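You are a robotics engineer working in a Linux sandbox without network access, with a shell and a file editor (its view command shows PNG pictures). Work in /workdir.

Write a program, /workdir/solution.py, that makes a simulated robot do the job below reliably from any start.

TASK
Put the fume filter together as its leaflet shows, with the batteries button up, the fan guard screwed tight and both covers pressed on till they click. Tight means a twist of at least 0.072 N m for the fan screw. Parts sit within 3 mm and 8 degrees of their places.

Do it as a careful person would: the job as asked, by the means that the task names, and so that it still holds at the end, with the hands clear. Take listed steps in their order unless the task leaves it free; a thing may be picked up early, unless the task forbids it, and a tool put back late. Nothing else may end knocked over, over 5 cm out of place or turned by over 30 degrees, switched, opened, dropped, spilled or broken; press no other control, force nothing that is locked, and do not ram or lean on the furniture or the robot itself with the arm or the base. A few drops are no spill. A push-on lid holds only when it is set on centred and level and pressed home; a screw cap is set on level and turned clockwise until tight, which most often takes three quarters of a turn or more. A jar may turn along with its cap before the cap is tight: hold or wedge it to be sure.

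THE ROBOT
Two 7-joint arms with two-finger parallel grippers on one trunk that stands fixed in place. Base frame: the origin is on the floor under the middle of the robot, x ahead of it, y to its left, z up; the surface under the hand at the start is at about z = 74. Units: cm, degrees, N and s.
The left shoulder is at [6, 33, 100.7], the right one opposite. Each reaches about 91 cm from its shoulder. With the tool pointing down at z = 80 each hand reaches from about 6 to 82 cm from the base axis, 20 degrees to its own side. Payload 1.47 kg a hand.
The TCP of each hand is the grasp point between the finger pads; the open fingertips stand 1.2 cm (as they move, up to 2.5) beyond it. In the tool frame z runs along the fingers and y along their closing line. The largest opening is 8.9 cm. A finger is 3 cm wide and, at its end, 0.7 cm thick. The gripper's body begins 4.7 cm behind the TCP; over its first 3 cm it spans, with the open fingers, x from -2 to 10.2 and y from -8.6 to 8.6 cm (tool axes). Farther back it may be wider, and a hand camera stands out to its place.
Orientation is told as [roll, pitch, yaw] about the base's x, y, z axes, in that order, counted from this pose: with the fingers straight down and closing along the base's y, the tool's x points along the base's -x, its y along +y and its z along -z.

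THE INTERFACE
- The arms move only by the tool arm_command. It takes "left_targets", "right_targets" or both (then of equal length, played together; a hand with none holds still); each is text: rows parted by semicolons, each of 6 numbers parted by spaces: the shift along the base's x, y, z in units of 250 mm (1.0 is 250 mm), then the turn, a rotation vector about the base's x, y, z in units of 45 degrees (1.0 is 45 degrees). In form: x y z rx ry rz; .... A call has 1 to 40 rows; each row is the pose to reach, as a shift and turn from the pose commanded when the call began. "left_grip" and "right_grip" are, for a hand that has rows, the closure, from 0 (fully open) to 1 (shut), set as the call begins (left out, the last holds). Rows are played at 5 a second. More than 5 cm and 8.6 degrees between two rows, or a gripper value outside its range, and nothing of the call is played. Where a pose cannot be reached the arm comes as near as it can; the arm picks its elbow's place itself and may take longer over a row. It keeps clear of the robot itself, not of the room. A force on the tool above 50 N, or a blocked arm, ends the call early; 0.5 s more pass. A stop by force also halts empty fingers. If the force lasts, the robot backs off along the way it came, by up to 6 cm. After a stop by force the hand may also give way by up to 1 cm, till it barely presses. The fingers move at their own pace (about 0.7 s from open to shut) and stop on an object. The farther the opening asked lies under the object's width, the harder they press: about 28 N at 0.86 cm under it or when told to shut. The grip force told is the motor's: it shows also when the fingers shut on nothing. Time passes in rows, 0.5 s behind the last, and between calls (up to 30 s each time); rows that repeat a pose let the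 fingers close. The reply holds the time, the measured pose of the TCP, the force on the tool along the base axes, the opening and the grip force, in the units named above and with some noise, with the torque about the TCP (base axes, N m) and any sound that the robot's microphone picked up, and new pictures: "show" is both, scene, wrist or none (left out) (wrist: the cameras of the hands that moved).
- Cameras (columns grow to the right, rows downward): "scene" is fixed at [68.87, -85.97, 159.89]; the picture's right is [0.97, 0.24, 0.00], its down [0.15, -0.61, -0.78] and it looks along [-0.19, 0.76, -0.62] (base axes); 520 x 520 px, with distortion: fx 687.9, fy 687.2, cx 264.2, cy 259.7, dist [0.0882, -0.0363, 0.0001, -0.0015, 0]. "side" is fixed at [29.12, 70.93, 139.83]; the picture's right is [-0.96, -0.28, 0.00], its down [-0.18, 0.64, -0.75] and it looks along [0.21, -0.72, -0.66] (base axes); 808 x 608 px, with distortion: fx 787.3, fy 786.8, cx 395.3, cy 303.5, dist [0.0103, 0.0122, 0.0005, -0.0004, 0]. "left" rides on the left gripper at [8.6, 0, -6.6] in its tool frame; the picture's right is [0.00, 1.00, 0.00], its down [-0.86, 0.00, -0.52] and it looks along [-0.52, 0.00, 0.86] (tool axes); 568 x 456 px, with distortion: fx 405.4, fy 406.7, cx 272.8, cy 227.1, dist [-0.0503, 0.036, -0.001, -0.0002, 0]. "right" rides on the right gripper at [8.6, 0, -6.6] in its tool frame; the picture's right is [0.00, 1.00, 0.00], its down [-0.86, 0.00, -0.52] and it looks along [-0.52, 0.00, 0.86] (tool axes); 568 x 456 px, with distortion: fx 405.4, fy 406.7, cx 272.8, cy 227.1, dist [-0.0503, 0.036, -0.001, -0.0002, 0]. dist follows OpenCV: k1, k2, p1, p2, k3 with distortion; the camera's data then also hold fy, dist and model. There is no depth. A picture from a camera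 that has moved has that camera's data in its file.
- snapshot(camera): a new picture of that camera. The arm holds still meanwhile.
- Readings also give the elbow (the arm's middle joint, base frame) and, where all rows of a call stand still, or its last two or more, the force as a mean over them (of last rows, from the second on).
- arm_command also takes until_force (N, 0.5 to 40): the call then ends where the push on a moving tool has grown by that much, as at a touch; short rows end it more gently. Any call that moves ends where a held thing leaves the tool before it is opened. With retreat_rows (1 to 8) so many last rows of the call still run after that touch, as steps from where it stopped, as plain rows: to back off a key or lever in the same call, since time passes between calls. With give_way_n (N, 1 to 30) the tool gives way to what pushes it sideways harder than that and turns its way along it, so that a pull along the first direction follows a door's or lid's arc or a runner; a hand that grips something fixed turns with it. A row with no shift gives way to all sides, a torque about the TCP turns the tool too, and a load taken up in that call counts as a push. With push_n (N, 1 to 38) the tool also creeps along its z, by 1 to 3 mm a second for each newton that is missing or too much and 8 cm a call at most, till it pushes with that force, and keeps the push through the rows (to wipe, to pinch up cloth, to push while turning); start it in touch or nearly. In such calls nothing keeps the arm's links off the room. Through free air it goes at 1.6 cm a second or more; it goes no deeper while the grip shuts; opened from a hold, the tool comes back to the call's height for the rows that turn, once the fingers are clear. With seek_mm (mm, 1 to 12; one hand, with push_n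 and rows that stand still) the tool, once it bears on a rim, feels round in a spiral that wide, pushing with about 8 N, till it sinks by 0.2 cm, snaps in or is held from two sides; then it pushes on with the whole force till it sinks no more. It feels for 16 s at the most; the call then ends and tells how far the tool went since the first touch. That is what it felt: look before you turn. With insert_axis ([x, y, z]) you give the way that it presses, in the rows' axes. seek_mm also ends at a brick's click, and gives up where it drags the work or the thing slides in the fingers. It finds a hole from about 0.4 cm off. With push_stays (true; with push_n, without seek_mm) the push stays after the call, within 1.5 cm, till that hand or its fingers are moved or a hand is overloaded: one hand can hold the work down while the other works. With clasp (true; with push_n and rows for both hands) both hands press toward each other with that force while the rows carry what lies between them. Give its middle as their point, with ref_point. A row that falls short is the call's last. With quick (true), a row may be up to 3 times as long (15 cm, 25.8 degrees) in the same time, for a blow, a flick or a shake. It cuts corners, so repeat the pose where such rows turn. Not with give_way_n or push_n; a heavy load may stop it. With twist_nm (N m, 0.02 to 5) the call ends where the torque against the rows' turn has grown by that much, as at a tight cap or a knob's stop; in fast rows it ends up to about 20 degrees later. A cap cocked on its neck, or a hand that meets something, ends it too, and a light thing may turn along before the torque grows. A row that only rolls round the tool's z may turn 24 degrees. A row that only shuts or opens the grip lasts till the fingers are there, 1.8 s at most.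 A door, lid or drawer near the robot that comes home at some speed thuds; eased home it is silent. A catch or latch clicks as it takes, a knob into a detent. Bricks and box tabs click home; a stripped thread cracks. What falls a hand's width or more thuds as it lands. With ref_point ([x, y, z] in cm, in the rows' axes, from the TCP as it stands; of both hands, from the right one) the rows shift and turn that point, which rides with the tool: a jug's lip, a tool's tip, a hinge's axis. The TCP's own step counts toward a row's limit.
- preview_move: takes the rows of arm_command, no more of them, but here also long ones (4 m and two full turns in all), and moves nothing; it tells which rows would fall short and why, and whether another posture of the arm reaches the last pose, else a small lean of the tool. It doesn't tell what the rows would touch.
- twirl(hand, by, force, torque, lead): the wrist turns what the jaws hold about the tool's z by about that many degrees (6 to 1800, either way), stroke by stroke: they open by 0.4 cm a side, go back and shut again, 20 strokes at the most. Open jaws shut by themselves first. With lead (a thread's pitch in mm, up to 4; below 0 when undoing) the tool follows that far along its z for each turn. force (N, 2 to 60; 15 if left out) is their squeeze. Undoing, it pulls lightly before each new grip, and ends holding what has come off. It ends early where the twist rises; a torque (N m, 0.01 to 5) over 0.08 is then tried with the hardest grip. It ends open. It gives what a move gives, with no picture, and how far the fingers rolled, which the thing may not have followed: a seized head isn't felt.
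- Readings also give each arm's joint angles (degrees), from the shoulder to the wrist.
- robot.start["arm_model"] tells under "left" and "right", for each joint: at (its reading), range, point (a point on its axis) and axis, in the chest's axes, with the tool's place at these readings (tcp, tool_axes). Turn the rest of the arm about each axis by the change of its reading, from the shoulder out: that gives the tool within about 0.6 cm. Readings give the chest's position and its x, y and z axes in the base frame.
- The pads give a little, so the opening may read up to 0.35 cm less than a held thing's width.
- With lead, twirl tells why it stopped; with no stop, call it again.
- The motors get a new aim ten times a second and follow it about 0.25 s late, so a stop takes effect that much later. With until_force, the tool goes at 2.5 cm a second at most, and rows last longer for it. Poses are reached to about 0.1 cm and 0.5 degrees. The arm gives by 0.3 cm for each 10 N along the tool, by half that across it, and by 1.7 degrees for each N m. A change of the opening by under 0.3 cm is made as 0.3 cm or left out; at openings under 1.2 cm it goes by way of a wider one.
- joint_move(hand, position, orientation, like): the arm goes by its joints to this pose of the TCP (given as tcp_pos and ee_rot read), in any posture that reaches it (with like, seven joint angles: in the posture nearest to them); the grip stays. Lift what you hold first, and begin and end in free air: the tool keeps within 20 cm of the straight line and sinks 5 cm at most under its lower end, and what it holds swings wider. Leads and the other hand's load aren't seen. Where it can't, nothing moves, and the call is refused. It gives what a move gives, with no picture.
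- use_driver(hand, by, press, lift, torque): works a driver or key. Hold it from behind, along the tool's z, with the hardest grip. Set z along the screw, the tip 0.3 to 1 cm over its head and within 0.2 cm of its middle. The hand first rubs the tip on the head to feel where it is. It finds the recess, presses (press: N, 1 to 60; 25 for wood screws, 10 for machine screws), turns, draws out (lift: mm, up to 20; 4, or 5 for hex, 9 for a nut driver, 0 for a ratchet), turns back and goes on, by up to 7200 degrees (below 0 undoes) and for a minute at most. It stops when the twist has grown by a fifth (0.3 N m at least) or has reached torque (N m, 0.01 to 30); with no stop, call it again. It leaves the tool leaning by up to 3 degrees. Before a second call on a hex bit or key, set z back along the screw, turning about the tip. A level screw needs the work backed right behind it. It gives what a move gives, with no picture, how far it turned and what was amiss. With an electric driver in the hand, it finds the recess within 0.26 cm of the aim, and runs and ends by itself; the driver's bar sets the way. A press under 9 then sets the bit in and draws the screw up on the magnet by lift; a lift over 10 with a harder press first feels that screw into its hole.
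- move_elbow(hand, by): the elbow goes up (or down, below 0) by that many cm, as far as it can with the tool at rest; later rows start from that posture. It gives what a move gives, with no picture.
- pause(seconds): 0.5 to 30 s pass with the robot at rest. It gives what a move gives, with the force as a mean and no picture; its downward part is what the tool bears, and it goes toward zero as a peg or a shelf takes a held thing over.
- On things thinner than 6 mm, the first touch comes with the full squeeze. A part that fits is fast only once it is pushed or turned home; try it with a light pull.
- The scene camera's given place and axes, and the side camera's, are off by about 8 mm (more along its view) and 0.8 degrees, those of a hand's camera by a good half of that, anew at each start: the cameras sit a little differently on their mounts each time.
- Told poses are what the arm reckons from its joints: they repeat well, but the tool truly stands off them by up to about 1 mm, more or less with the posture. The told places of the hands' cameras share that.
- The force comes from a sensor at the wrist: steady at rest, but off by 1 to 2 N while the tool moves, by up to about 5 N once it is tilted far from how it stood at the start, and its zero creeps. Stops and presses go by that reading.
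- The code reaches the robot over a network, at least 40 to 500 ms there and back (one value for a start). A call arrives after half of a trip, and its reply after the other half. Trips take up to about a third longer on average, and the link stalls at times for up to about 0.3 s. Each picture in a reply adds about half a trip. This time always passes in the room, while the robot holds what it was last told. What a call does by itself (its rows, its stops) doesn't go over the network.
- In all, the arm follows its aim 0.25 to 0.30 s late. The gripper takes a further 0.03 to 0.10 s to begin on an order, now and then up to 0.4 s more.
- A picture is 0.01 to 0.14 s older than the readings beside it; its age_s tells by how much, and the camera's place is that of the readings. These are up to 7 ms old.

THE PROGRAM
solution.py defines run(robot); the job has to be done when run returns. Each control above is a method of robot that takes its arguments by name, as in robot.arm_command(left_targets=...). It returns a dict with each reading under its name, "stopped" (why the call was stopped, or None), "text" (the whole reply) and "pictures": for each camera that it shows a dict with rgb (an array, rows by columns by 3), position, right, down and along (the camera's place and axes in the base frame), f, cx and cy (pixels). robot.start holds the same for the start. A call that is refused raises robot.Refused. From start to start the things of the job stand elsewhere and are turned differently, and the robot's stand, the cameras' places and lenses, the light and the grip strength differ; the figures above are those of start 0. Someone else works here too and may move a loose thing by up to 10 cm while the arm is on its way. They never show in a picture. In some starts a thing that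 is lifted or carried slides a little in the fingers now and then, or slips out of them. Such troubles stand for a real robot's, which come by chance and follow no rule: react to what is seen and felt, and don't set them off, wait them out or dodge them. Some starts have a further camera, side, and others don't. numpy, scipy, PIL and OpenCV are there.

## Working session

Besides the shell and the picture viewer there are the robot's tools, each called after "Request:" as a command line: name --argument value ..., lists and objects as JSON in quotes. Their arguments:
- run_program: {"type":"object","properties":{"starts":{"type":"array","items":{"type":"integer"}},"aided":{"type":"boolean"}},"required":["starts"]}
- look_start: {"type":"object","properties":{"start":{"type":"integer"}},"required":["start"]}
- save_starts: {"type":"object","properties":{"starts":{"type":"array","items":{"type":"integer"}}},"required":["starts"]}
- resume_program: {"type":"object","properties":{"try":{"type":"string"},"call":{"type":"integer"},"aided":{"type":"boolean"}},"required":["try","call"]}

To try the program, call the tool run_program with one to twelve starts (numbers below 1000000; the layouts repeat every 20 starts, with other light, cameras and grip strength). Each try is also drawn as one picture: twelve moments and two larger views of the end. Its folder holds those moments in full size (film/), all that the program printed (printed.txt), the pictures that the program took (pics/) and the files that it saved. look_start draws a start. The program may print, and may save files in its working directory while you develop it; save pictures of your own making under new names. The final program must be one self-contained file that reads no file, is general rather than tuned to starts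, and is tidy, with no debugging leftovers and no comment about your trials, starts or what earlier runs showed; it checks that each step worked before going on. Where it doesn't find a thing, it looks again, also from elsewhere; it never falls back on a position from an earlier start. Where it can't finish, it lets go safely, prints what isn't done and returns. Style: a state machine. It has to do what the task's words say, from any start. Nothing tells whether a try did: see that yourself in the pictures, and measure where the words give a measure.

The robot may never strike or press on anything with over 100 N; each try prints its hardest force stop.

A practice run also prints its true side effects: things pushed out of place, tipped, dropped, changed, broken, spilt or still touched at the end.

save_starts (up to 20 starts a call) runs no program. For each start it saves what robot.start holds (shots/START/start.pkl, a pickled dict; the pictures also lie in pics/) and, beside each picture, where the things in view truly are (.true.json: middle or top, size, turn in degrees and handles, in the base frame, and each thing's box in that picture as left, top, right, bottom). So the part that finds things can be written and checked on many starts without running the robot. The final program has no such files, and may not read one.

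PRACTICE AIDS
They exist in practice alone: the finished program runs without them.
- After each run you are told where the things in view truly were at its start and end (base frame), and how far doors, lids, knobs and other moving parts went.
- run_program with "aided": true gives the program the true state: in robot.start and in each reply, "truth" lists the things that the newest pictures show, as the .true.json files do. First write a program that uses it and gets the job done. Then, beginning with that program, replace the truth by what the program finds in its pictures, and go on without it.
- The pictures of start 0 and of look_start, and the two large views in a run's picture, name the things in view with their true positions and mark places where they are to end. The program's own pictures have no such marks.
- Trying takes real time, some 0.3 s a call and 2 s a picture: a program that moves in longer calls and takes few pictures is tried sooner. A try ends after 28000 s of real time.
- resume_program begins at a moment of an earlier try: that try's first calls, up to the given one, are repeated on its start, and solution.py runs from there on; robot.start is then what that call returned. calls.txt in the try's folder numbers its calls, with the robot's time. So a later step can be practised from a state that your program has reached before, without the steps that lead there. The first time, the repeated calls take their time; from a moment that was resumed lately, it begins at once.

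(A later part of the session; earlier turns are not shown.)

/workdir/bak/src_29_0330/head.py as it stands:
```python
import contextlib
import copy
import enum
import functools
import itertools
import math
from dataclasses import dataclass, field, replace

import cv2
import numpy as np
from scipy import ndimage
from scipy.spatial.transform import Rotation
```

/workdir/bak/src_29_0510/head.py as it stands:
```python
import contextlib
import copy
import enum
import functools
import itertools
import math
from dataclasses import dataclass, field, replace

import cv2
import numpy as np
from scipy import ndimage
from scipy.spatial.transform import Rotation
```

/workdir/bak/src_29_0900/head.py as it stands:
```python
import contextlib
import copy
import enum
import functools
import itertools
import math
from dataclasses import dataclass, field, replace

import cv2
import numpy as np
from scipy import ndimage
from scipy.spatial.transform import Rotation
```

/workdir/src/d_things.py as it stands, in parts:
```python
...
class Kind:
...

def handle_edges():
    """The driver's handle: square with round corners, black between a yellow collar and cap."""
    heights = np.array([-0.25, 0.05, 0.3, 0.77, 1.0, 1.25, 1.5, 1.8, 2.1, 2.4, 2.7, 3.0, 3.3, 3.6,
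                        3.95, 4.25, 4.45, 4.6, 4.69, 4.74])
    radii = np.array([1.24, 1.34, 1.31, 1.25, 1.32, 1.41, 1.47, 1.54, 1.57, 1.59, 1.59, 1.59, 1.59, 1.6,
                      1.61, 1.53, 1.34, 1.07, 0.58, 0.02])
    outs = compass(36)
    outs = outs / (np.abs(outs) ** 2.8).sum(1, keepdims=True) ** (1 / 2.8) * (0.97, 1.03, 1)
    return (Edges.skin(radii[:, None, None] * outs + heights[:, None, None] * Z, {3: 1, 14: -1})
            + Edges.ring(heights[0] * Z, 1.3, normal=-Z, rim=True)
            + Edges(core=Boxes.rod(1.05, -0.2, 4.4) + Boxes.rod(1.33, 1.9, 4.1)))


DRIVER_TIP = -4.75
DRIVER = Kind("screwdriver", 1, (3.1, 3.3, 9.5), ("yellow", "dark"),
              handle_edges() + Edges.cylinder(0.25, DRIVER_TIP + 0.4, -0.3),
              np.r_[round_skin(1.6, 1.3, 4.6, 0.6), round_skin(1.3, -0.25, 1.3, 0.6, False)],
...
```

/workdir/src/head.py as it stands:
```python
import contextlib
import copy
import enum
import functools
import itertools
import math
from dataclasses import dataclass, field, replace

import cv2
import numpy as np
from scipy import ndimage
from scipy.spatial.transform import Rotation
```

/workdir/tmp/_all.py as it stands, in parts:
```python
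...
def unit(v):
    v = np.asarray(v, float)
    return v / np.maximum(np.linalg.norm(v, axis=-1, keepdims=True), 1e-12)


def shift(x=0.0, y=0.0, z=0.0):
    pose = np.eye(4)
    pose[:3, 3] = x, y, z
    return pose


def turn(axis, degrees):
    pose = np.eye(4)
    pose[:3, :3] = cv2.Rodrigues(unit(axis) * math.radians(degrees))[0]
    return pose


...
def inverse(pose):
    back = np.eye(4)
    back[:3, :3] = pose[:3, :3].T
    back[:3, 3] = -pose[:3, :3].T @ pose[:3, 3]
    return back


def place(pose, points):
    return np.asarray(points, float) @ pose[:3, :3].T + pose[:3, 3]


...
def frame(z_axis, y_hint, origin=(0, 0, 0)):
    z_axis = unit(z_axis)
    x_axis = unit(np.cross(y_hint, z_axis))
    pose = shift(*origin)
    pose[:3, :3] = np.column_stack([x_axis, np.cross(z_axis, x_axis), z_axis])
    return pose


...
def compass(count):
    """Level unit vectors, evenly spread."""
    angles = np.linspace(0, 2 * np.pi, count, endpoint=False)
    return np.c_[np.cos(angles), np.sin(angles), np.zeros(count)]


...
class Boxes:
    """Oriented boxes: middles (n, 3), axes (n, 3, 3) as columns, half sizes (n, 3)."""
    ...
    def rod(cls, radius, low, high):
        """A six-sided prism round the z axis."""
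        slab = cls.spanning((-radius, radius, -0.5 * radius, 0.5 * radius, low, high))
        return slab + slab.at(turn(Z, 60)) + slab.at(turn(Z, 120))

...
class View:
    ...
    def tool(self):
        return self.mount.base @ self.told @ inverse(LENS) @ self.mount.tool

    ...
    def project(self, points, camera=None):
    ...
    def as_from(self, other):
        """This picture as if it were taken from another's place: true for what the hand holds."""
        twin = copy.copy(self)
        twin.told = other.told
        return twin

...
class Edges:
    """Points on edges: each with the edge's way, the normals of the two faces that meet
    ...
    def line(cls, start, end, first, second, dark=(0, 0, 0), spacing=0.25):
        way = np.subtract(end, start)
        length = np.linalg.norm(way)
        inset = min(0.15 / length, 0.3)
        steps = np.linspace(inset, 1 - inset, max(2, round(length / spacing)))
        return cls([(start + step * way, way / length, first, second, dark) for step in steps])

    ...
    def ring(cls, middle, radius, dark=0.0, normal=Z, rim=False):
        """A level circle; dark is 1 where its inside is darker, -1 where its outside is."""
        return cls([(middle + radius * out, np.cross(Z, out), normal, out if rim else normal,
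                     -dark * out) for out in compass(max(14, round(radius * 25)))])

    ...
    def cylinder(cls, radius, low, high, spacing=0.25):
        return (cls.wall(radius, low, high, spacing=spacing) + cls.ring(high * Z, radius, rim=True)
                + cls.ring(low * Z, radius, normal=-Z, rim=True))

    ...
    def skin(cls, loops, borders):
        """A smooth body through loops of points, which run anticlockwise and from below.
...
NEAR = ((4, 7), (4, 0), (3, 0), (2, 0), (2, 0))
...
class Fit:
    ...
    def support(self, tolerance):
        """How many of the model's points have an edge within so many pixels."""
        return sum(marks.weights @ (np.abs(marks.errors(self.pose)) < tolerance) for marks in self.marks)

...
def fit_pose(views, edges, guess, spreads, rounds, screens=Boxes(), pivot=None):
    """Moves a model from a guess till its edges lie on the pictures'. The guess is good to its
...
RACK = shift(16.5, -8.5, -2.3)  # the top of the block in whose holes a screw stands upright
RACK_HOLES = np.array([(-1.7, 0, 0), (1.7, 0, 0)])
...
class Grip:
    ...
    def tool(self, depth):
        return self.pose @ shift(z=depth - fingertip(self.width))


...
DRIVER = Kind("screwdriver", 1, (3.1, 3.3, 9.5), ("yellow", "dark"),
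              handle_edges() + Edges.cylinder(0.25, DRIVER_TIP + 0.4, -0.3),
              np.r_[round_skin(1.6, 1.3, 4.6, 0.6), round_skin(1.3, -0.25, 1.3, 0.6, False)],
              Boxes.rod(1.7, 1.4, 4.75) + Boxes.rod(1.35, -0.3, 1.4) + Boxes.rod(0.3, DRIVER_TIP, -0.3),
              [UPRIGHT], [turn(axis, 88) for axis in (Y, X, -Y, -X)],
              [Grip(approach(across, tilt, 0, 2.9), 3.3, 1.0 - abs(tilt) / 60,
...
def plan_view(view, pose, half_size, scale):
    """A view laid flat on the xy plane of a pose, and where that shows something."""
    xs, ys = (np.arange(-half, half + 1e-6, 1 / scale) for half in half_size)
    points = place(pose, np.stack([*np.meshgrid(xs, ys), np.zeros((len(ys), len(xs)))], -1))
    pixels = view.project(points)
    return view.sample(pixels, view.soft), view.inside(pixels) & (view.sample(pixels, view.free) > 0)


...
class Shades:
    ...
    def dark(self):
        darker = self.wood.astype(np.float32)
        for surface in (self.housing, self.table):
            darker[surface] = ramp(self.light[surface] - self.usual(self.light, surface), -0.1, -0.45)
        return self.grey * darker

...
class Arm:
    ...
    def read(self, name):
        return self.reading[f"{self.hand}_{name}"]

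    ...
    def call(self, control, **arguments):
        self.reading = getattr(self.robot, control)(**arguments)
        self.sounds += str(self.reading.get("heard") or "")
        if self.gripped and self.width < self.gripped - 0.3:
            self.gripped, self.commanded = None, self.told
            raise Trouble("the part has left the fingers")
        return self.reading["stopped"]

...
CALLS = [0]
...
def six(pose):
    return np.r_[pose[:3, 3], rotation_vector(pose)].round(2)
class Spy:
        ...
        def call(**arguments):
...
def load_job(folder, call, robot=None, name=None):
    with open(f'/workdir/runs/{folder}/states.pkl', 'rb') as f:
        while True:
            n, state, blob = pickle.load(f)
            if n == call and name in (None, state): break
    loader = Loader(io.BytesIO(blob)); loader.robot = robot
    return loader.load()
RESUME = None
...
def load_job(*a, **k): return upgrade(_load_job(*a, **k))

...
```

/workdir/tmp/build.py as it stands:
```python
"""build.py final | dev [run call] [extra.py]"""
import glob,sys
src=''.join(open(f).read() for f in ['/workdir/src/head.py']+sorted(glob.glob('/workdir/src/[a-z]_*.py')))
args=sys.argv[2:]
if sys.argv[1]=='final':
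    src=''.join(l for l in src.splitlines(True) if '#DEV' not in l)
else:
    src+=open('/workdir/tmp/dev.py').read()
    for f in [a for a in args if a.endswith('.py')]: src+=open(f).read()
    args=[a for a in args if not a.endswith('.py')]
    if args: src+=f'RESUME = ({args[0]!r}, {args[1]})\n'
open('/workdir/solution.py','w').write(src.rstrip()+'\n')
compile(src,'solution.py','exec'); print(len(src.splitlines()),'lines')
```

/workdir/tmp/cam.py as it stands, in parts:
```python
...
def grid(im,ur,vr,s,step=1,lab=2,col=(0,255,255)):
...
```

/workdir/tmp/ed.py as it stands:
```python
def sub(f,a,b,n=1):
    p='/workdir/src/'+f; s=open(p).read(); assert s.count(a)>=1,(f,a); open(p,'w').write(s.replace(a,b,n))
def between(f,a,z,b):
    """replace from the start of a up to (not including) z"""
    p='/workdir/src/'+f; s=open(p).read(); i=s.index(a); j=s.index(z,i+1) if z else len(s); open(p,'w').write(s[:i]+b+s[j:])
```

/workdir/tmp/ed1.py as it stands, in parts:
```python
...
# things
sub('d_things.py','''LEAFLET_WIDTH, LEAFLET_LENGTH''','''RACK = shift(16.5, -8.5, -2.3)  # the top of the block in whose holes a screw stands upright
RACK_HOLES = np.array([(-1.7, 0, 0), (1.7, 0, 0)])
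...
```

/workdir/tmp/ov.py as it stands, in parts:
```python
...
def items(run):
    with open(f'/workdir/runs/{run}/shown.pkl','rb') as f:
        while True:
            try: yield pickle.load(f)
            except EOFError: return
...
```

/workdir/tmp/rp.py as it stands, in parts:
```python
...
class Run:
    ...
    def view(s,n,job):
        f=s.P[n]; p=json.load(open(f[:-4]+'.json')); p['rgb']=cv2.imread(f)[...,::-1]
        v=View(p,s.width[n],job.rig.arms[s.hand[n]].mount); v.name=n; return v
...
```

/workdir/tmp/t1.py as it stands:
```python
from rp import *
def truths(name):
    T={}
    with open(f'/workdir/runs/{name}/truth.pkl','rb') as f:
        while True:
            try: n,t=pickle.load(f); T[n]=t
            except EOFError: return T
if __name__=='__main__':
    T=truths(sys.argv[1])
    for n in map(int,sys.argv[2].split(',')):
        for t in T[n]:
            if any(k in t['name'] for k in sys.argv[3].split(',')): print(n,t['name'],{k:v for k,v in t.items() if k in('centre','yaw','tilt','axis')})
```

```bash
cd /workdir/tmp; ./lg 042_start32 335 350 j| grep -v -E "^(guard|housing|hole)" | cut -c1-190; sed -n 344,350p ../runs/042_start32/calls.txt | cut -c1-150; cat lib.py | head -30
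```

```text
 #335 r n=1 {'grip': 1.0} p=[42.94 -17.23 79.49] r=[-0.2 -0.4 -71.0] f=[-0.3 0.0 0.2] w=0.89 j=[21 6 2 143 -1 32 -85]
 #336 r n=2 p=[42.88 -17.27 82.45] r=[-0.2 -0.4 -71.0] f=[-0.3 0.0 -0.5] w=0.89 j=[21 1 2 142 -1 37 -85]
== FIT @336 screw setbacks=0.5 cpu=4 wall=665
 #337 r n=9 p=[54.32 -7.87 88.34] r=[-0.1 -0.3 -60.3] f=[-0.2 -0.1 -0.5] w=0.89 j=[26 19 2 106 -1 54 -91]
 #338 look right
 #339 r n=3 {uf: 5} p=[54.33 -7.87 85.78] r=[-0.2 -0.3 -60.3] f=[-0.3 0.0 -0.3] w=0.89 j=[26 21 2 108 -2 51 -91]
 #340 look right
hold screw [ 0. -0. -0.05 -0. 0. 0. ] 0.72 0.72 92
 #341 r n=1 {uf: 4} p=[54.25 -7.88 85.59] r=[-0.1 -0.3 -60.3] f=[-0.2 -0.2 -0.4] w=0.89 j=[26 21 2 108 -2 51 -91]
 #342 r n=1 {uf: 4} p=[54.16 -7.97 85.37] r=[-0.1 -0.3 -60.3] f=[-0.1 0.0 -0.3] w=0.89 j=[26 21 2 109 -2 50 -91]
 #343 r n=1 {uf: 4} p=[54.14 -7.96 85.11] r=[-0.1 -0.3 -60.8] f=[-0.2 0.0 -0.2] w=0.89 j=[26 21 2 109 -2 50 -91]
aimed [ 0.04 0.03 2.07 0.04 0.13 -0.17]
 #344 r n=10 {uf: 2} p=[54.05 -8.02 84.61] r=[-0.1 -0.3 -60.8] f=[-0.1 0.0 -0.3] w=0.89 j=[26 22 2 109 -2 49 -91]
 #345 r n=5 {uf: 2} p=[54.1 -7.99 83.0] r=[0.2 -0.8 -60.8] f=[0.4 0.2 -1.9] w=0.89 j=[26 23 2 110 -2 46 -90]
lowered [ 0.03 -0.02 -0.04 -0.25 -0.37 -0.17]
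 #346 r n=5 {uf: 1.5} p=[54.11 -7.99 82.99] r=[0.3 -0.8 -60.8] f=[-0.4 -0.1 -0.3] w=0.89 j=[26 23 2 110 -2 46 -90] row 5: TOUCH
 #347 r n=3 {uf: 1.5} p=[54.12 -8.0 82.99] r=[0.3 -0.6 -60.8] f=[-0.1 -0.2 0.0] w=0.89 j=[26 23 2 110 -2 46 -90] row 3: TOUCH
lowered [ 0.05 -0.01 -0.05 -0.02 -0.36 -0.17]
 #348 r n=1 {'grip': 0.798} p=[54.11 -8.0 82.98] r=[0.3 -0.6 -60.8] f=[-0.2 -0.1 -0.3] w=1.75 j=[26 23 2 110 -2 46 -90]
 #349 r n=3 p=[54.06 -7.96 88.0] r=[0.3 -0.5 -60.8] f=[-0.2 -0.4 -0.6] w=1.75 j=[25 19 3 108 -2 53 -90]
== CHECK @349 screw setbacks=0.5 cpu=4 wall=691
 #350 look right
== PLAN @350 screw setbacks=0 cpu=5 wall=692
plan screw left SET_DOWN tilt 84 w 0.9 3.7 cost 3.39 [ 5.91 -20.05 -3.24 -109.05 20.45 121.18] [ 3. -12. -3.24 -120.44 0. 133.77]
== TAKE @350 screw setbacks=0 cpu=7 wall=694
344 534.4 s arm_command
345 536.0 s arm_command
346 537.5 s arm_command
347 538.7 s arm_command
348 539.7 s arm_command
349 540.9 s arm_command
350 541.0 s snapshot
import glob,sys,pickle,json,os
_src=''.join(open(f).read() for f in ['/workdir/src/head.py']+sorted(glob.glob('/workdir/src/[a-z]_*.py')))
_src+=open('/workdir/tmp/dev.py').read()+'\ndef note(*a): VERBOSE[0] and print(*a)\ndef show(*a): pass\nVERBOSE=[False]\n'
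open('/workdir/tmp/_all.py','w').write(_src)
from _all import *
from mont import mont
np.set_printoptions(precision=3,suppress=True,linewidth=200)
def tool_of(r,h):
    T=shift(*r[h+'_tcp_pos']); T[:3,:3]=Rotation.from_euler('xyz',r[h+'_ee_rot'],degrees=True).as_matrix()@DOWN[:3,:3]; return T
def bgr(v): return np.ascontiguousarray(v.rgb[...,::-1]).astype(np.uint8)
def load_views(run,mounts=None,width=OPEN):
    mounts=mounts if mounts is not None else {h:Mount() for h in HANDS}
    out=[]
    for f in sorted(glob.glob(f'/workdir/runs/{run}/pics/*.png'),key=lambda f:(int(os.path.basename(f).split('_')[0]),f)):
        n,h=os.path.basename(f)[:-4].split('_')
        if h not in HANDS or int(n)==0: continue
        p=json.load(open(f[:-4]+'.json')); p['rgb']=cv2.imread(f)[...,::-1]
        v=View(p,width,mounts[h]); v.hand=h; v.name=f'{n}{h[0]}'; out.append(v)
    return out
SHORT={'blue cartridge cover':'blue cover','carbon cartridge':'carbon','fan guard':'guard','fan screw':'screw','filter fan':'fan','fume filter housing':'H','fume filter parts board':'B','green battery':'battery','green battery cover':'green cover','stubby screwdriver':'driver','yellow dust filter':'yellow','fume filter leaflet':'L'}
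def truth(start):
    T={}
    for f in glob.glob(f'/workdir/shots/{start%20}/pics/*.true.json'):
        for t in json.load(open(f))['things']:
            if t['name'] in SHORT: T[(t['name'],tuple(t['centre']))]=dict(t,kind=SHORT[t['name']])
    return list(T.values())
def calibrated(run):
    cal=pickle.load(open('/workdir/tmp/cal2.pkl','rb'))
    return load_views(run,{h:Mount(*cal[run,h][:2]) for h in HANDS}),{h:cal[run,h][2] for h in HANDS}
def draw(v,edges,pose,im=None,S=1,col=(0,0,255),screens=Boxes()):
```

```bash
cd /workdir/tmp; cat > x_tw.py <<'E'

def tell(robot, arm, label):
    text = arm.reading['text'].split('chest axes')[1][60:]
    r = robot.snapshot(camera=arm.hand)
    out = [f"{t['name'][-5:]} {t['centre']} y{t['yaw']:.0f} t{t.get('tilt')}" for t in r['truth'] if any(k in t['name'] for k in ('fan', 'housing')) and t['centre'][0] > 45]
    print(label, arm.reading['time'], arm.read('tcp_pos'), arm.read('ee_rot'), arm.read('force'), arm.width, np.round(arm.read('joint angles')).tolist()[-1], repr(text[:400]), '|', '; '.join(out))
def run(robot):
    robot = Spy(robot); CALLS[0] = 347
    job = load_job(RESUME[0], 336, robot)
    arm = job.rig.arm; arm.reading = robot.start; arm.commanded = arm.told; arm.gripped = None
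    tell(robot, arm, 'start')
    for by, torque in ((360, 0.04), (1800, 0.04), (360, 0.04), (360, 0.075)):
        arm.call('twirl', hand=arm.hand, by=by, lead=0.8, torque=torque)
        tell(robot, arm, f'twirl {by} {torque}')
E
cd /workdir; python3 tmp/build.py dev 042_start32 336 tmp/x_tw.py
```

```text
2668 lines
```

Request:
resume_program --try "042_start32" --call 347 --aided true

```text
start 32: the program ran to its end; ended at 550 s after 9 calls; force stops 0; side effects: fume guard is still touched; picture: runs/043_start32/film.png
truly, at the start (base frame, cm): green battery middle [45.9, 11.2, 77.5], turned 175.0 degrees; green battery middle [31.0, 8.1, 77.5], turned 109.0 degrees; yellow dust filter middle [45.5, 24.0, 77.5], turned -90.0 degrees; carbon cartridge middle [38.3, -8.8, 77.5], turned -176.0 degrees; carbon cartridge middle [41.7, 15.4, 77.5], turned 21.0 degrees; filter fan middle [59.7, -17.3, 75.6], turned -105.0 degrees; fan guard middle [60.5, -32.2, 75.3], turned 172.0 degrees; fan screw middle [63.1, -11.4, 74.8], turned -12.0 degrees; fan screw middle [31.5, -8.3, 75.2], turned -179.0 degrees; green battery cover middle [56.0, 19.6, 76.1], turned 30.0 degrees; blue cartridge cover middle [30.1, -2.0, 76.1], turned -124.0 degrees; stubby screwdriver middle [42.0, -28.7, 79.7], turned 95.0 degrees; fume filter housing middle [51.5, -2.5, 76.9], turned -90.0 degrees; fume filter parts board middle [46.0, -2.5, 75.9], turned -90.0 degrees; folded teal t-shirt middle [47.6, 49.1, 76.9], turned -89.0 degrees; fume filter leaflet middle [75.0, -2.5, 87.3], turned -90.0 degrees
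truly, at the end (base frame, cm): green battery middle [50.3, 5.0, 77.9], turned -125.0 degrees; green battery middle [52.7, 5.0, 77.9], turned 112.0 degrees; yellow dust filter middle [51.5, 1.9, 77.9], turned -90.0 degrees; carbon cartridge middle [51.6, -2.2, 77.9], turned -90.0 degrees; carbon cartridge middle [51.5, 0.0, 77.9], turned 90.0 degrees; filter fan middle [51.5, -8.0, 79.2], turned -90.0 degrees; fan guard middle [51.5, -8.0, 79.8], turned 90.0 degrees; fan screw middle [48.1, -18.2, 75.2], turned -66.0 degrees; fan screw middle [31.5, -8.4, 75.2], turned -179.0 degrees; green battery cover middle [56.0, 19.6, 76.1], turned 30.0 degrees; blue cartridge cover middle [30.1, -2.0, 76.1], turned -124.0 degrees; fume filter housing middle [51.5, -2.5, 76.9], turned -90.0 degrees; fume filter parts board middle [46.0, -2.5, 75.9], turned -90.0 degrees; fume filter leaflet middle [75.0, -2.5, 87.3], turned -90.0 degrees; stubby screwdriver middle [42.0, -28.7, 79.7], turned 95.0 degrees; folded teal t-shirt middle [47.6, 49.1, 76.9], turned -89.0 degrees
start 540.8 [54.1, -7.96, 82.69] [0.0, -0.6, -60.9] [-0.4, -0.2, 0.3] 0.0 -90.0 "d in row 3 (right hand): the force on the tool changed by as much as was asked; the commanded pose now lies on the row's line, as far along as the tool got" | r fan [51.5, -7.9, 79.2] y-90 t0; guard [51.5, -8.0, 79.8] y90 t0; screw [48.1, -18.2, 75.2] y-66 t84; using [51.5, -2.5, 76.9] y-90 t0
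twirl 360 0.04 543.0 [54.11, -7.96, 82.69] [0.0, -0.6, -60.9] [-0.3, -0.2, 0.0] 0.0 -89.0 's rolled: 0.0\nstrokes: 0\nstopped: the jaws are shut, and hold nothing' | r fan [51.5, -8.0, 79.2] y-90 t0; guard [51.5, -8.0, 79.8] y90 t0; screw [48.1, -18.2, 75.2] y-66 t84; using [51.5, -2.5, 76.9] y-90 t0
twirl 1800 0.04 545.2 [54.11, -7.96, 82.69] [0.0, -0.6, -60.9] [-0.3, -0.2, 0.0] 0.0 -89.0 's rolled: 0.0\nstrokes: 0\nstopped: the jaws are shut, and hold nothing' | r fan [51.5, -8.0, 79.2] y-90 t0; guard [51.5, -8.0, 79.8] y90 t0; screw [48.1, -18.2, 75.2] y-66 t84; using [51.5, -2.5, 76.9] y-90 t0
twirl 360 0.04 547.4 [54.11, -7.96, 82.69] [0.0, -0.6, -60.9] [-0.3, -0.2, 0.2] 0.0 -89.0 's rolled: 0.0\nstrokes: 0\nstopped: the jaws are shut, and hold nothing' | r fan [51.5, -8.0, 79.2] y-90 t0; guard [51.5, -8.0, 79.8] y90 t0; screw [48.1, -18.2, 75.2] y-66 t84; using [51.5, -2.5, 76.9] y-90 t0
twirl 360 0.075 549.9 [54.11, -7.96, 82.69] [0.0, -0.6, -60.9] [-0.4, -0.2, 0.0] 0.0 -89.0 's rolled: 0.0\nstrokes: 0\nstopped: the jaws are shut, and hold nothing' | r fan [51.5, -8.0, 79.2] y-90 t0; guard [51.5, -8.0, 79.8] y90 t0; screw [48.1, -18.2, 75.2] y-66 t84; using [51.5, -2.5, 76.9] y-90 t0
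```

```bash
cd /workdir/tmp; python3 - <<'E'
from t1 import *
name='042_start32'; T=truths(name); r=Run(name)
for n in sorted(T):
    if n in (290,292,324,325,328,330,398,400,420,421,424,426):
        job=r.job(n); H=[t for t in T[n] if 'housing' in t['name']]
        print(n,'H',H and H[0]['centre'],job.world.housing[:3,3].round(2),[(t['centre'],t.get('tilt')) for t in T[n] if 'screw' in t['name'] and 'driver' not in t['name']], place(job.world.housing@RACK,RACK_HOLES[0]).round(2))
E
python3 ov.py 70 4 042_start32:290-294,398-402:rack,hold
```

```text
290 H [51.5, -2.5, 76.9] [51.43 -2.4  78.46] [([43.0, -17.4, 80.9], 1), ([31.5, -8.4, 75.2], 83)] [ 42.96 -17.21  76.17]
292 H [51.5, -2.5, 76.9] [51.43 -2.4  78.46] [([43.1, -17.4, 78.5], 2), ([31.5, -8.4, 75.2], 83)] [ 42.96 -17.21  76.17]
325 H [51.5, -2.5, 76.9] [51.63 -2.32 78.46] [([43.0, -17.3, 76.2], 0), ([31.5, -8.4, 75.2], 83)] [ 43.13 -17.12  76.17]
398 H [51.5, -2.5, 76.9] [51.41 -2.53 78.46] [([54.1, -8.0, 79.7], 0), ([42.6, -17.2, 81.0], 2)] [ 42.73 -17.23  76.17]
400 H [51.5, -2.5, 76.9] [51.41 -2.53 78.46] [([54.1, -8.0, 79.7], 0), ([42.7, -17.2, 78.5], 2)] [ 42.73 -17.23  76.17]
421 H [51.5, -2.5, 76.9] [51.41 -2.53 78.46] [([54.1, -8.0, 79.7], 0), ([42.9, -17.4, 76.2], 0)] [ 42.73 -17.23  76.17]
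```

View /workdir/tmp/m.png

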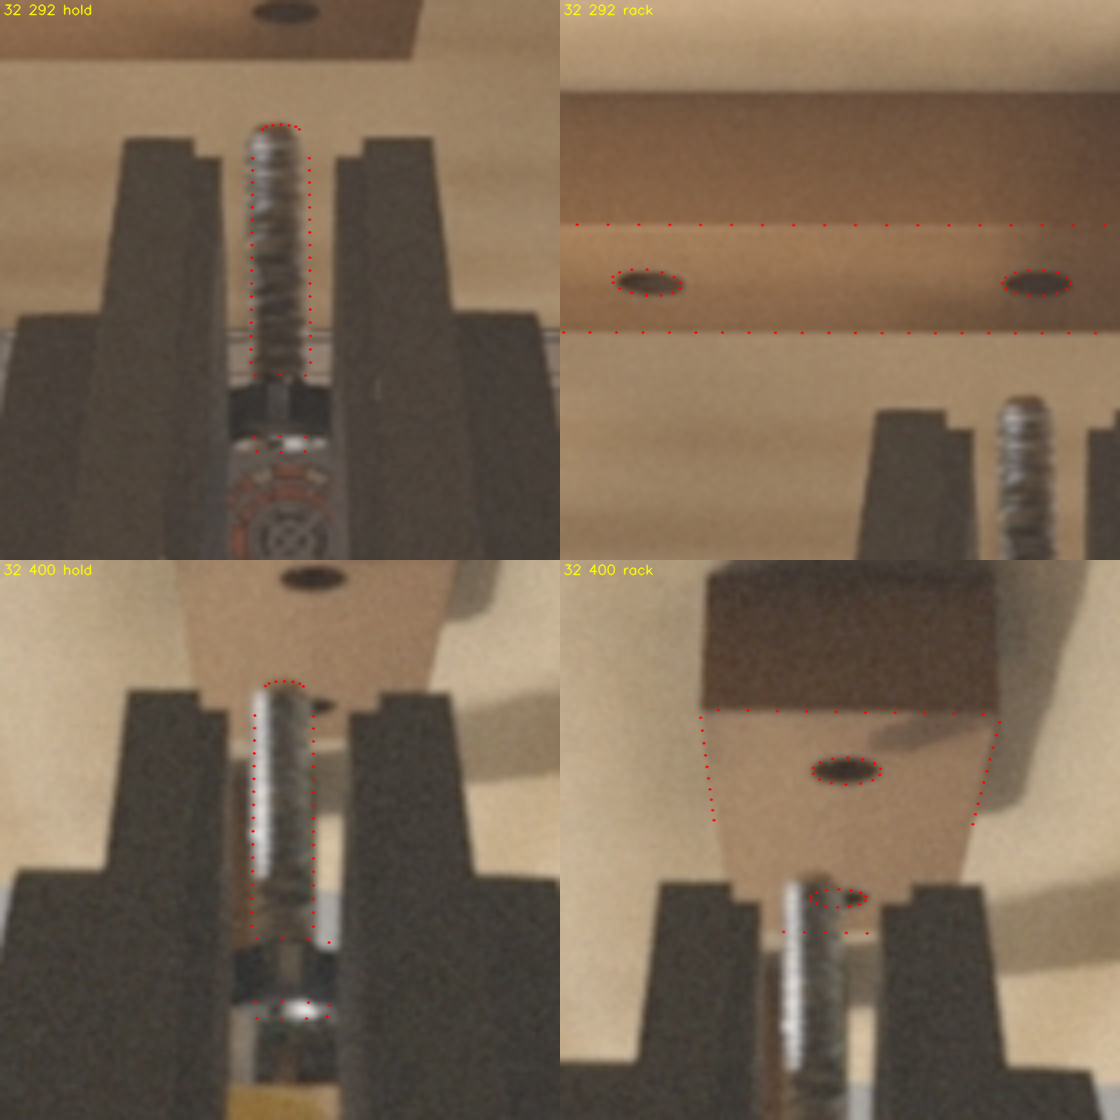

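```bash
cd /workdir/tmp; cat > dv.py <<'E'
from rp import *
def dcases(names):
    for name in names:
        r=Run(name)
        for n,label,pts,c,width,pose in [x for x in ov.items(name) if x[1]=='hold']:
            job=r.job(n-1)
            if job.rig.part is None or job.rig.part.kind is not DRIVER or n-2 not in r.P: continue
            yield name,n,r,job,pose
if __name__=='__main__':
    T=[]
    for name,n,r,job,pose in dcases(['035_start32','035_start37','035_start38','042_start32']):
        st=[s for s in r.states if s[0]<=n][-1]
        if st[1]!='DRIVE' or n-st[0]>5: continue
        v=r.view(n-2,job); h=inverse(r.view(n,job).tool)@pose; p=v.tool@h
        print(name,n,v.width,six(h@turn(X,180)))
        # flat view of the plane through the axis, facing the camera
        out=unit(np.cross(p[:3,2],v.eye-p[:3,3])); F=frame(np.cross(out,p[:3,2]),p[:3,2],place(p,(0,0,-2.5)))
        im,_=plan_view(v,F,(1.6,3.2),100); im=(255*(im[...,::-1]/255.)**.7).astype(np.uint8).copy()
        for z in np.arange(-5,0.1,0.5): cv2.line(im,(0,int((z+5.7)*100)),(25 if z%1 else 50,int((z+5.7)*100)),(0,0,255))
        for x in (-.25,0,.25): cv2.line(im,(int(160+x*100),0),(int(160+x*100),30),(0,0,255))
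        T.append(im)
    cv2.imwrite('m.png',np.hstack(T[:5]))
E
OMP_NUM_THREADS=1 timeout 500 python3 dv.py
```

```text
035_start32 374 3.36 [  -0.01   -0.      3.16   -0.05   -0.11 -179.94]
035_start37 527 3.48 [-0.02  0.01  3.17 -0.15 -0.07 -4.76]
035_start37 602 3.16 [-0.14  0.01  3.09 -0.49 -0.07 88.89]
035_start37 685 3.16 [-0.11 -0.02  3.11  0.05 -0.29 88.46]
035_start38 448 3.15 [-0.07 -0.    3.18 -0.49 -0.22 92.56]
035_start38 542 3.15 [ 0.03  0.01  3.19 -0.25  0.1  89.61]
042_start32 461 3.36 [  -0.09    0.      3.16   -0.26   -0.31 -179.32]
042_start32 541 3.17 [ 0.05  0.04  3.04 -0.71  0.15 90.1 ]
```

View /workdir/tmp/m.png

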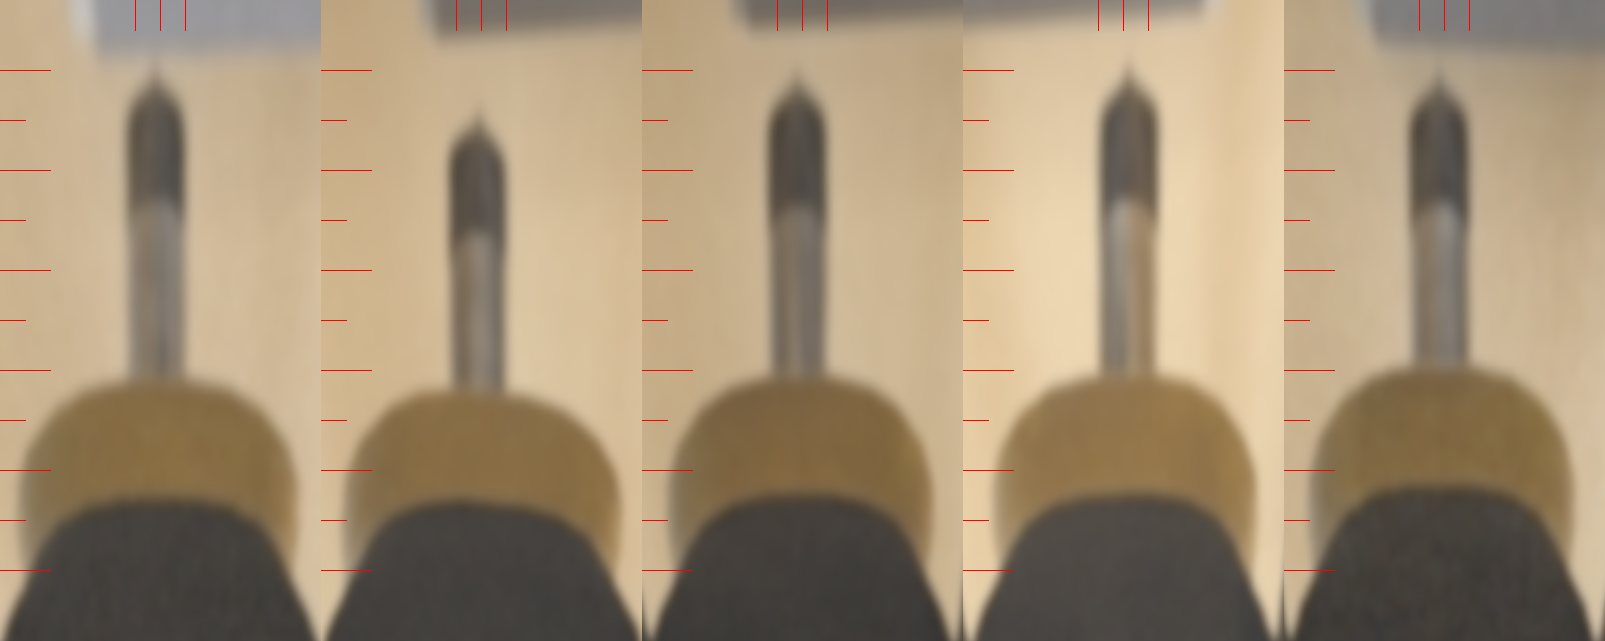

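```bash
cd /workdir; cp -r src bak/src_29_1015; cd tmp; python3 - <<'E'
from ed import *
between('d_things.py','def handle_edges():','DRIVER = Kind(','''def driver_edges():
    """The handle is square with round corners, black between a yellow collar and cap; the bit is dark."""
    def body(heights, radii, outs, borders):
        return Edges.skin(np.multiply.outer(radii, outs) + np.multiply.outer(heights, Z)[:, None], borders)

    outs = compass(36)
    square = outs / (np.abs(outs) ** 2.8).sum(1, keepdims=True) ** (1 / 2.8) * (0.97, 1.03, 1)
    handle = body([-0.25, 0.05, 0.3, 0.77, 1.0, 1.25, 1.5, 1.8, 2.1, 2.4, 2.7, 3.0, 3.3, 3.6,
                   3.95, 4.25, 4.45, 4.6, 4.69, 4.74],
                  [1.24, 1.34, 1.31, 1.25, 1.32, 1.41, 1.47, 1.54, 1.57, 1.59, 1.59, 1.59, 1.59, 1.6,
                   1.61, 1.53, 1.34, 1.07, 0.58, 0.02], square, {3: 1, 14: -1})
    shaft = body(np.r_[-4.6, np.arange(-4.35, -0.3, 0.27)], [0.1] + [0.28] * 5 + [0.26] * 10, outs, {5: -1})
    return (handle + shaft + Edges.ring(-0.25 * Z, 1.3, normal=-Z, rim=True)
            + Edges(core=Boxes.rod(1.05, -0.2, 4.4) + Boxes.rod(1.33, 1.9, 4.1)))


DRIVER_TIP = -4.75
''')
sub('d_things.py','''("yellow", "dark"),
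              handle_edges() + Edges.cylinder(0.25, DRIVER_TIP + 0.4, -0.3),''','''("yellow", "dark"), driver_edges(),''')
E
cat > dv2.py <<'E'
from dv import *
import time
def dfit(views,guess):
    view=views[-1]; pivot=view.tool
    tries=[]
    for way in np.arange(-1.8,1.81,0.3):
      for spin in (0,-4,4,-8,8):
        ray=frame(guess[:3,3]-view.eye,view.tool[:3,1],view.tool[:3,3])
        g=ray@shift(way)@turn(Y,spin)@inverse(ray)@guess
        f=fit_pose(views,DRIVER.edges,g,(0.3,0.03,0.15,0.2,3,6),NEAR,pivot=pivot)
        tries.append((f.support(1.3)/f.count,f,way,spin))
    tries.sort(key=lambda e:-e[0]); return tries
T=[]
for name,n,r,job,pose in dcases(sys.argv[1:]):
    views=[r.view(n-2,job),r.view(n,job)]; views=[v.as_from(views[-1]) for v in views]; v=views[-1]
    t0=time.time(); tr=dfit(views,pose); f=tr[0][1]
    def d(p): h=inverse(v.tool)@p; return np.r_[place(h,DRIVER_TIP*Z),np.degrees(np.arctan2(h[0,2],-h[2,2]))].round(2)
    alt=[(round(t[0],2),d(t[1].pose)) for t in tr if np.abs(d(t[1].pose)-d(f.pose))[:3].max()>0.15][:1]
    print(name[4:],n,v.width,'old',d(pose),'new',d(f.pose),round(tr[0][0],2),round(f.share,2),f.count,'alt',alt,round(time.time()-t0))
    im=bgr(v)[130:400,215:335]; im=cv2.resize(im,None,fx=2,fy=2,interpolation=cv2.INTER_CUBIC); im=(255*(im/255.)**.7).astype(np.uint8)
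    for q in (v.project(place(f.pose,f.marks[-1].points))-(215,130)+.5)*2-.5: cv2.circle(im,tuple((q*16).astype(int)),10,(0,0,255),-1,16,4)
    cv2.putText(im,str(n),(3,14),0,.5,(0,255,255),1,16); T.append(im)
ov.grid(T,W=1700)
E
OMP_NUM_THREADS=1 timeout 560 python3 dv2.py 042_start32 035_start38
```

```text
start32 461 3.36 old [-0.08  0.02  7.91 -0.16] new [-0.13  0.07  8.04 -0.71] 0.76 0.7 268 alt [(np.float32(0.5), array([ 0.23,  0.05,  7.85, -2.62]))] 2
start32 471 3.31 old [-0.45  0.01  7.45  1.5 ] new [-0.49 -0.    7.45  1.77] 0.81 0.74 254 alt [(np.float32(0.5), array([-0.76, -0.01,  7.79,  8.23]))] 2
start32 471 3.31 old [-0.54 -0.01  7.63  0.84] new [-0.5  -0.    7.47  1.7 ] 0.8 0.74 254 alt [(np.float32(0.58), array([-0.67, -0.01,  7.71,  2.57]))] 1
start32 486 3.31 old [-1.1  -0.02  6.97  2.79] new [-1.13 -0.01  6.82  4.03] 0.8 0.71 254 alt [(np.float32(0.54), array([-1.27, -0.01,  7.02,  5.22]))] 1
start32 486 3.31 old [-1.16 -0.03  6.99  2.94] new [-1.13 -0.01  6.83  4.02] 0.8 0.71 254 alt [(np.float32(0.54), array([-1.28, -0.01,  7.03,  5.24]))] 1
start32 495 3.31 old [-1.16 -0.04  6.98  2.98] new [-1.13 -0.01  6.82  4.03] 0.82 0.66 254 alt [(np.float32(0.55), array([-1.3 , -0.01,  7.05,  5.33]))] 1
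start32 499 3.31 old [-1.15 -0.05  6.97  3.  ] new [-1.13 -0.01  6.82  4.02] 0.8 0.66 254 alt [(np.float32(0.52), array([-1.31, -0.03,  7.01,  5.53]))] 1
start32 541 3.17 old [0.02 0.08 7.79 0.35] new [-0.01  0.16  7.9  -0.1 ] 0.79 0.71 272 alt [(np.float32(0.53), array([-0.17,  0.15,  8.08,  2.18]))] 2
start32 551 3.17 old [-0.11  0.08  7.8   1.15] new [-0.21  0.13  7.9   1.22] 0.75 0.67 280 alt [(np.float32(0.53), array([ 0.24,  0.11,  7.8 , -2.12]))] 2
start32 561 3.17 old [-0.24  0.1   7.81  1.98] new [-0.33  0.09  7.88  2.24] 0.77 0.7 264 alt [(np.float32(0.53), array([ 0.08,  0.08,  7.87, -1.34]))] 2
start32 571 3.12 old [-0.3   0.1   7.82  2.01] new [-0.54  0.06  7.83  4.02] 0.75 0.63 266 alt [(np.float32(0.47), array([ 0.03,  0.06,  7.81, -0.92]))] 2
start32 581 3.12 old [-0.34  0.1   7.82  2.11] new [-0.72  0.06  7.91  4.73] 0.76 0.65 258 alt [(np.float32(0.47), array([-1.05,  0.07,  8.35, 10.47]))] 2
start32 595 3.12 old [-0.42  0.09  7.81  2.22] new [-0.95  0.07  7.81  6.72] 0.73 0.67 266 alt [(np.float32(0.48), array([-0.67,  0.09,  7.92,  3.63]))] 2
start32 595 3.12 old [-0.53  0.09  7.91  2.45] new [-0.96  0.07  7.84  6.65] 0.74 0.68 266 alt [(np.float32(0.51), array([-1.11,  0.07,  8.03,  7.85]))] 1
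start38 448 3.15 old [-0.11  0.01  7.93  0.45] new [-0.18  0.07  8.01  0.35] 0.81 0.73 272 alt [(np.float32(0.61), array([ 0.18,  0.04,  7.93, -2.25]))] 1
start38 458 3.15 old [-0.22 -0.01  7.93  1.14] new [-0.33  0.04  8.01  1.39] 0.8 0.7 272 alt [(np.float32(0.6), array([ 0.05,  0.02,  8.04, -2.19]))] 1
start38 468 3.15 old [-0.32 -0.03  7.93  1.67] new [-0.56  0.01  7.97  3.19] 0.79 0.68 270 alt [(np.float32(0.57), array([-0.01, -0.  ,  8.  , -1.83]))] 1
start38 478 3.15 old [-0.43 -0.01  7.93  1.71] new [-0.89  0.    7.89  5.88] 0.78 0.69 270 alt [(np.float32(0.52), array([-0.57,  0.  ,  7.99,  2.5 ]))] 1
start38 488 3.15 old [-0.44  0.02  7.93  1.72] new [-0.88 -0.    7.94  5.4 ] 0.78 0.71 270 alt [(np.float32(0.56), array([-0.52,  0.01,  7.98,  2.13]))] 1
start38 498 3.15 old [-0.46  0.02  7.94  1.78] new [-0.85 -0.02  7.93  5.17] 0.77 0.68 266 alt [(np.float32(0.56), array([-0.44, -0.02,  7.96,  1.43]))] 1
start38 508 3.15 old [-0.47  0.02  7.95  1.79] new [-0.79 -0.03  7.91  4.79] 0.8 0.72 266 alt [(np.float32(0.54), array([-0.36, -0.  ,  7.97,  0.64]))] 1
start38 542 3.15 old [0.02 0.03 7.94 0.09] new [-0.04  0.08  8.04 -0.21] 0.79 0.69 286 alt [(np.float32(0.57), array([ 0.17,  0.07,  8.  , -1.67]))] 1
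start38 552 3.15 old [-0.04 -0.    7.94  0.43] new [-0.11  0.05  8.04  0.31] 0.81 0.67 282 alt [(np.float32(0.56), array([ 0.28,  0.02,  8.05, -3.36]))] 1
```

```bash
cd /workdir/tmp; python3 ov.py 55 3.8 042_start32:338,340,434,436:hold,raw 042_start32:328,330,424,426:sight
```

```text
(no output)
```

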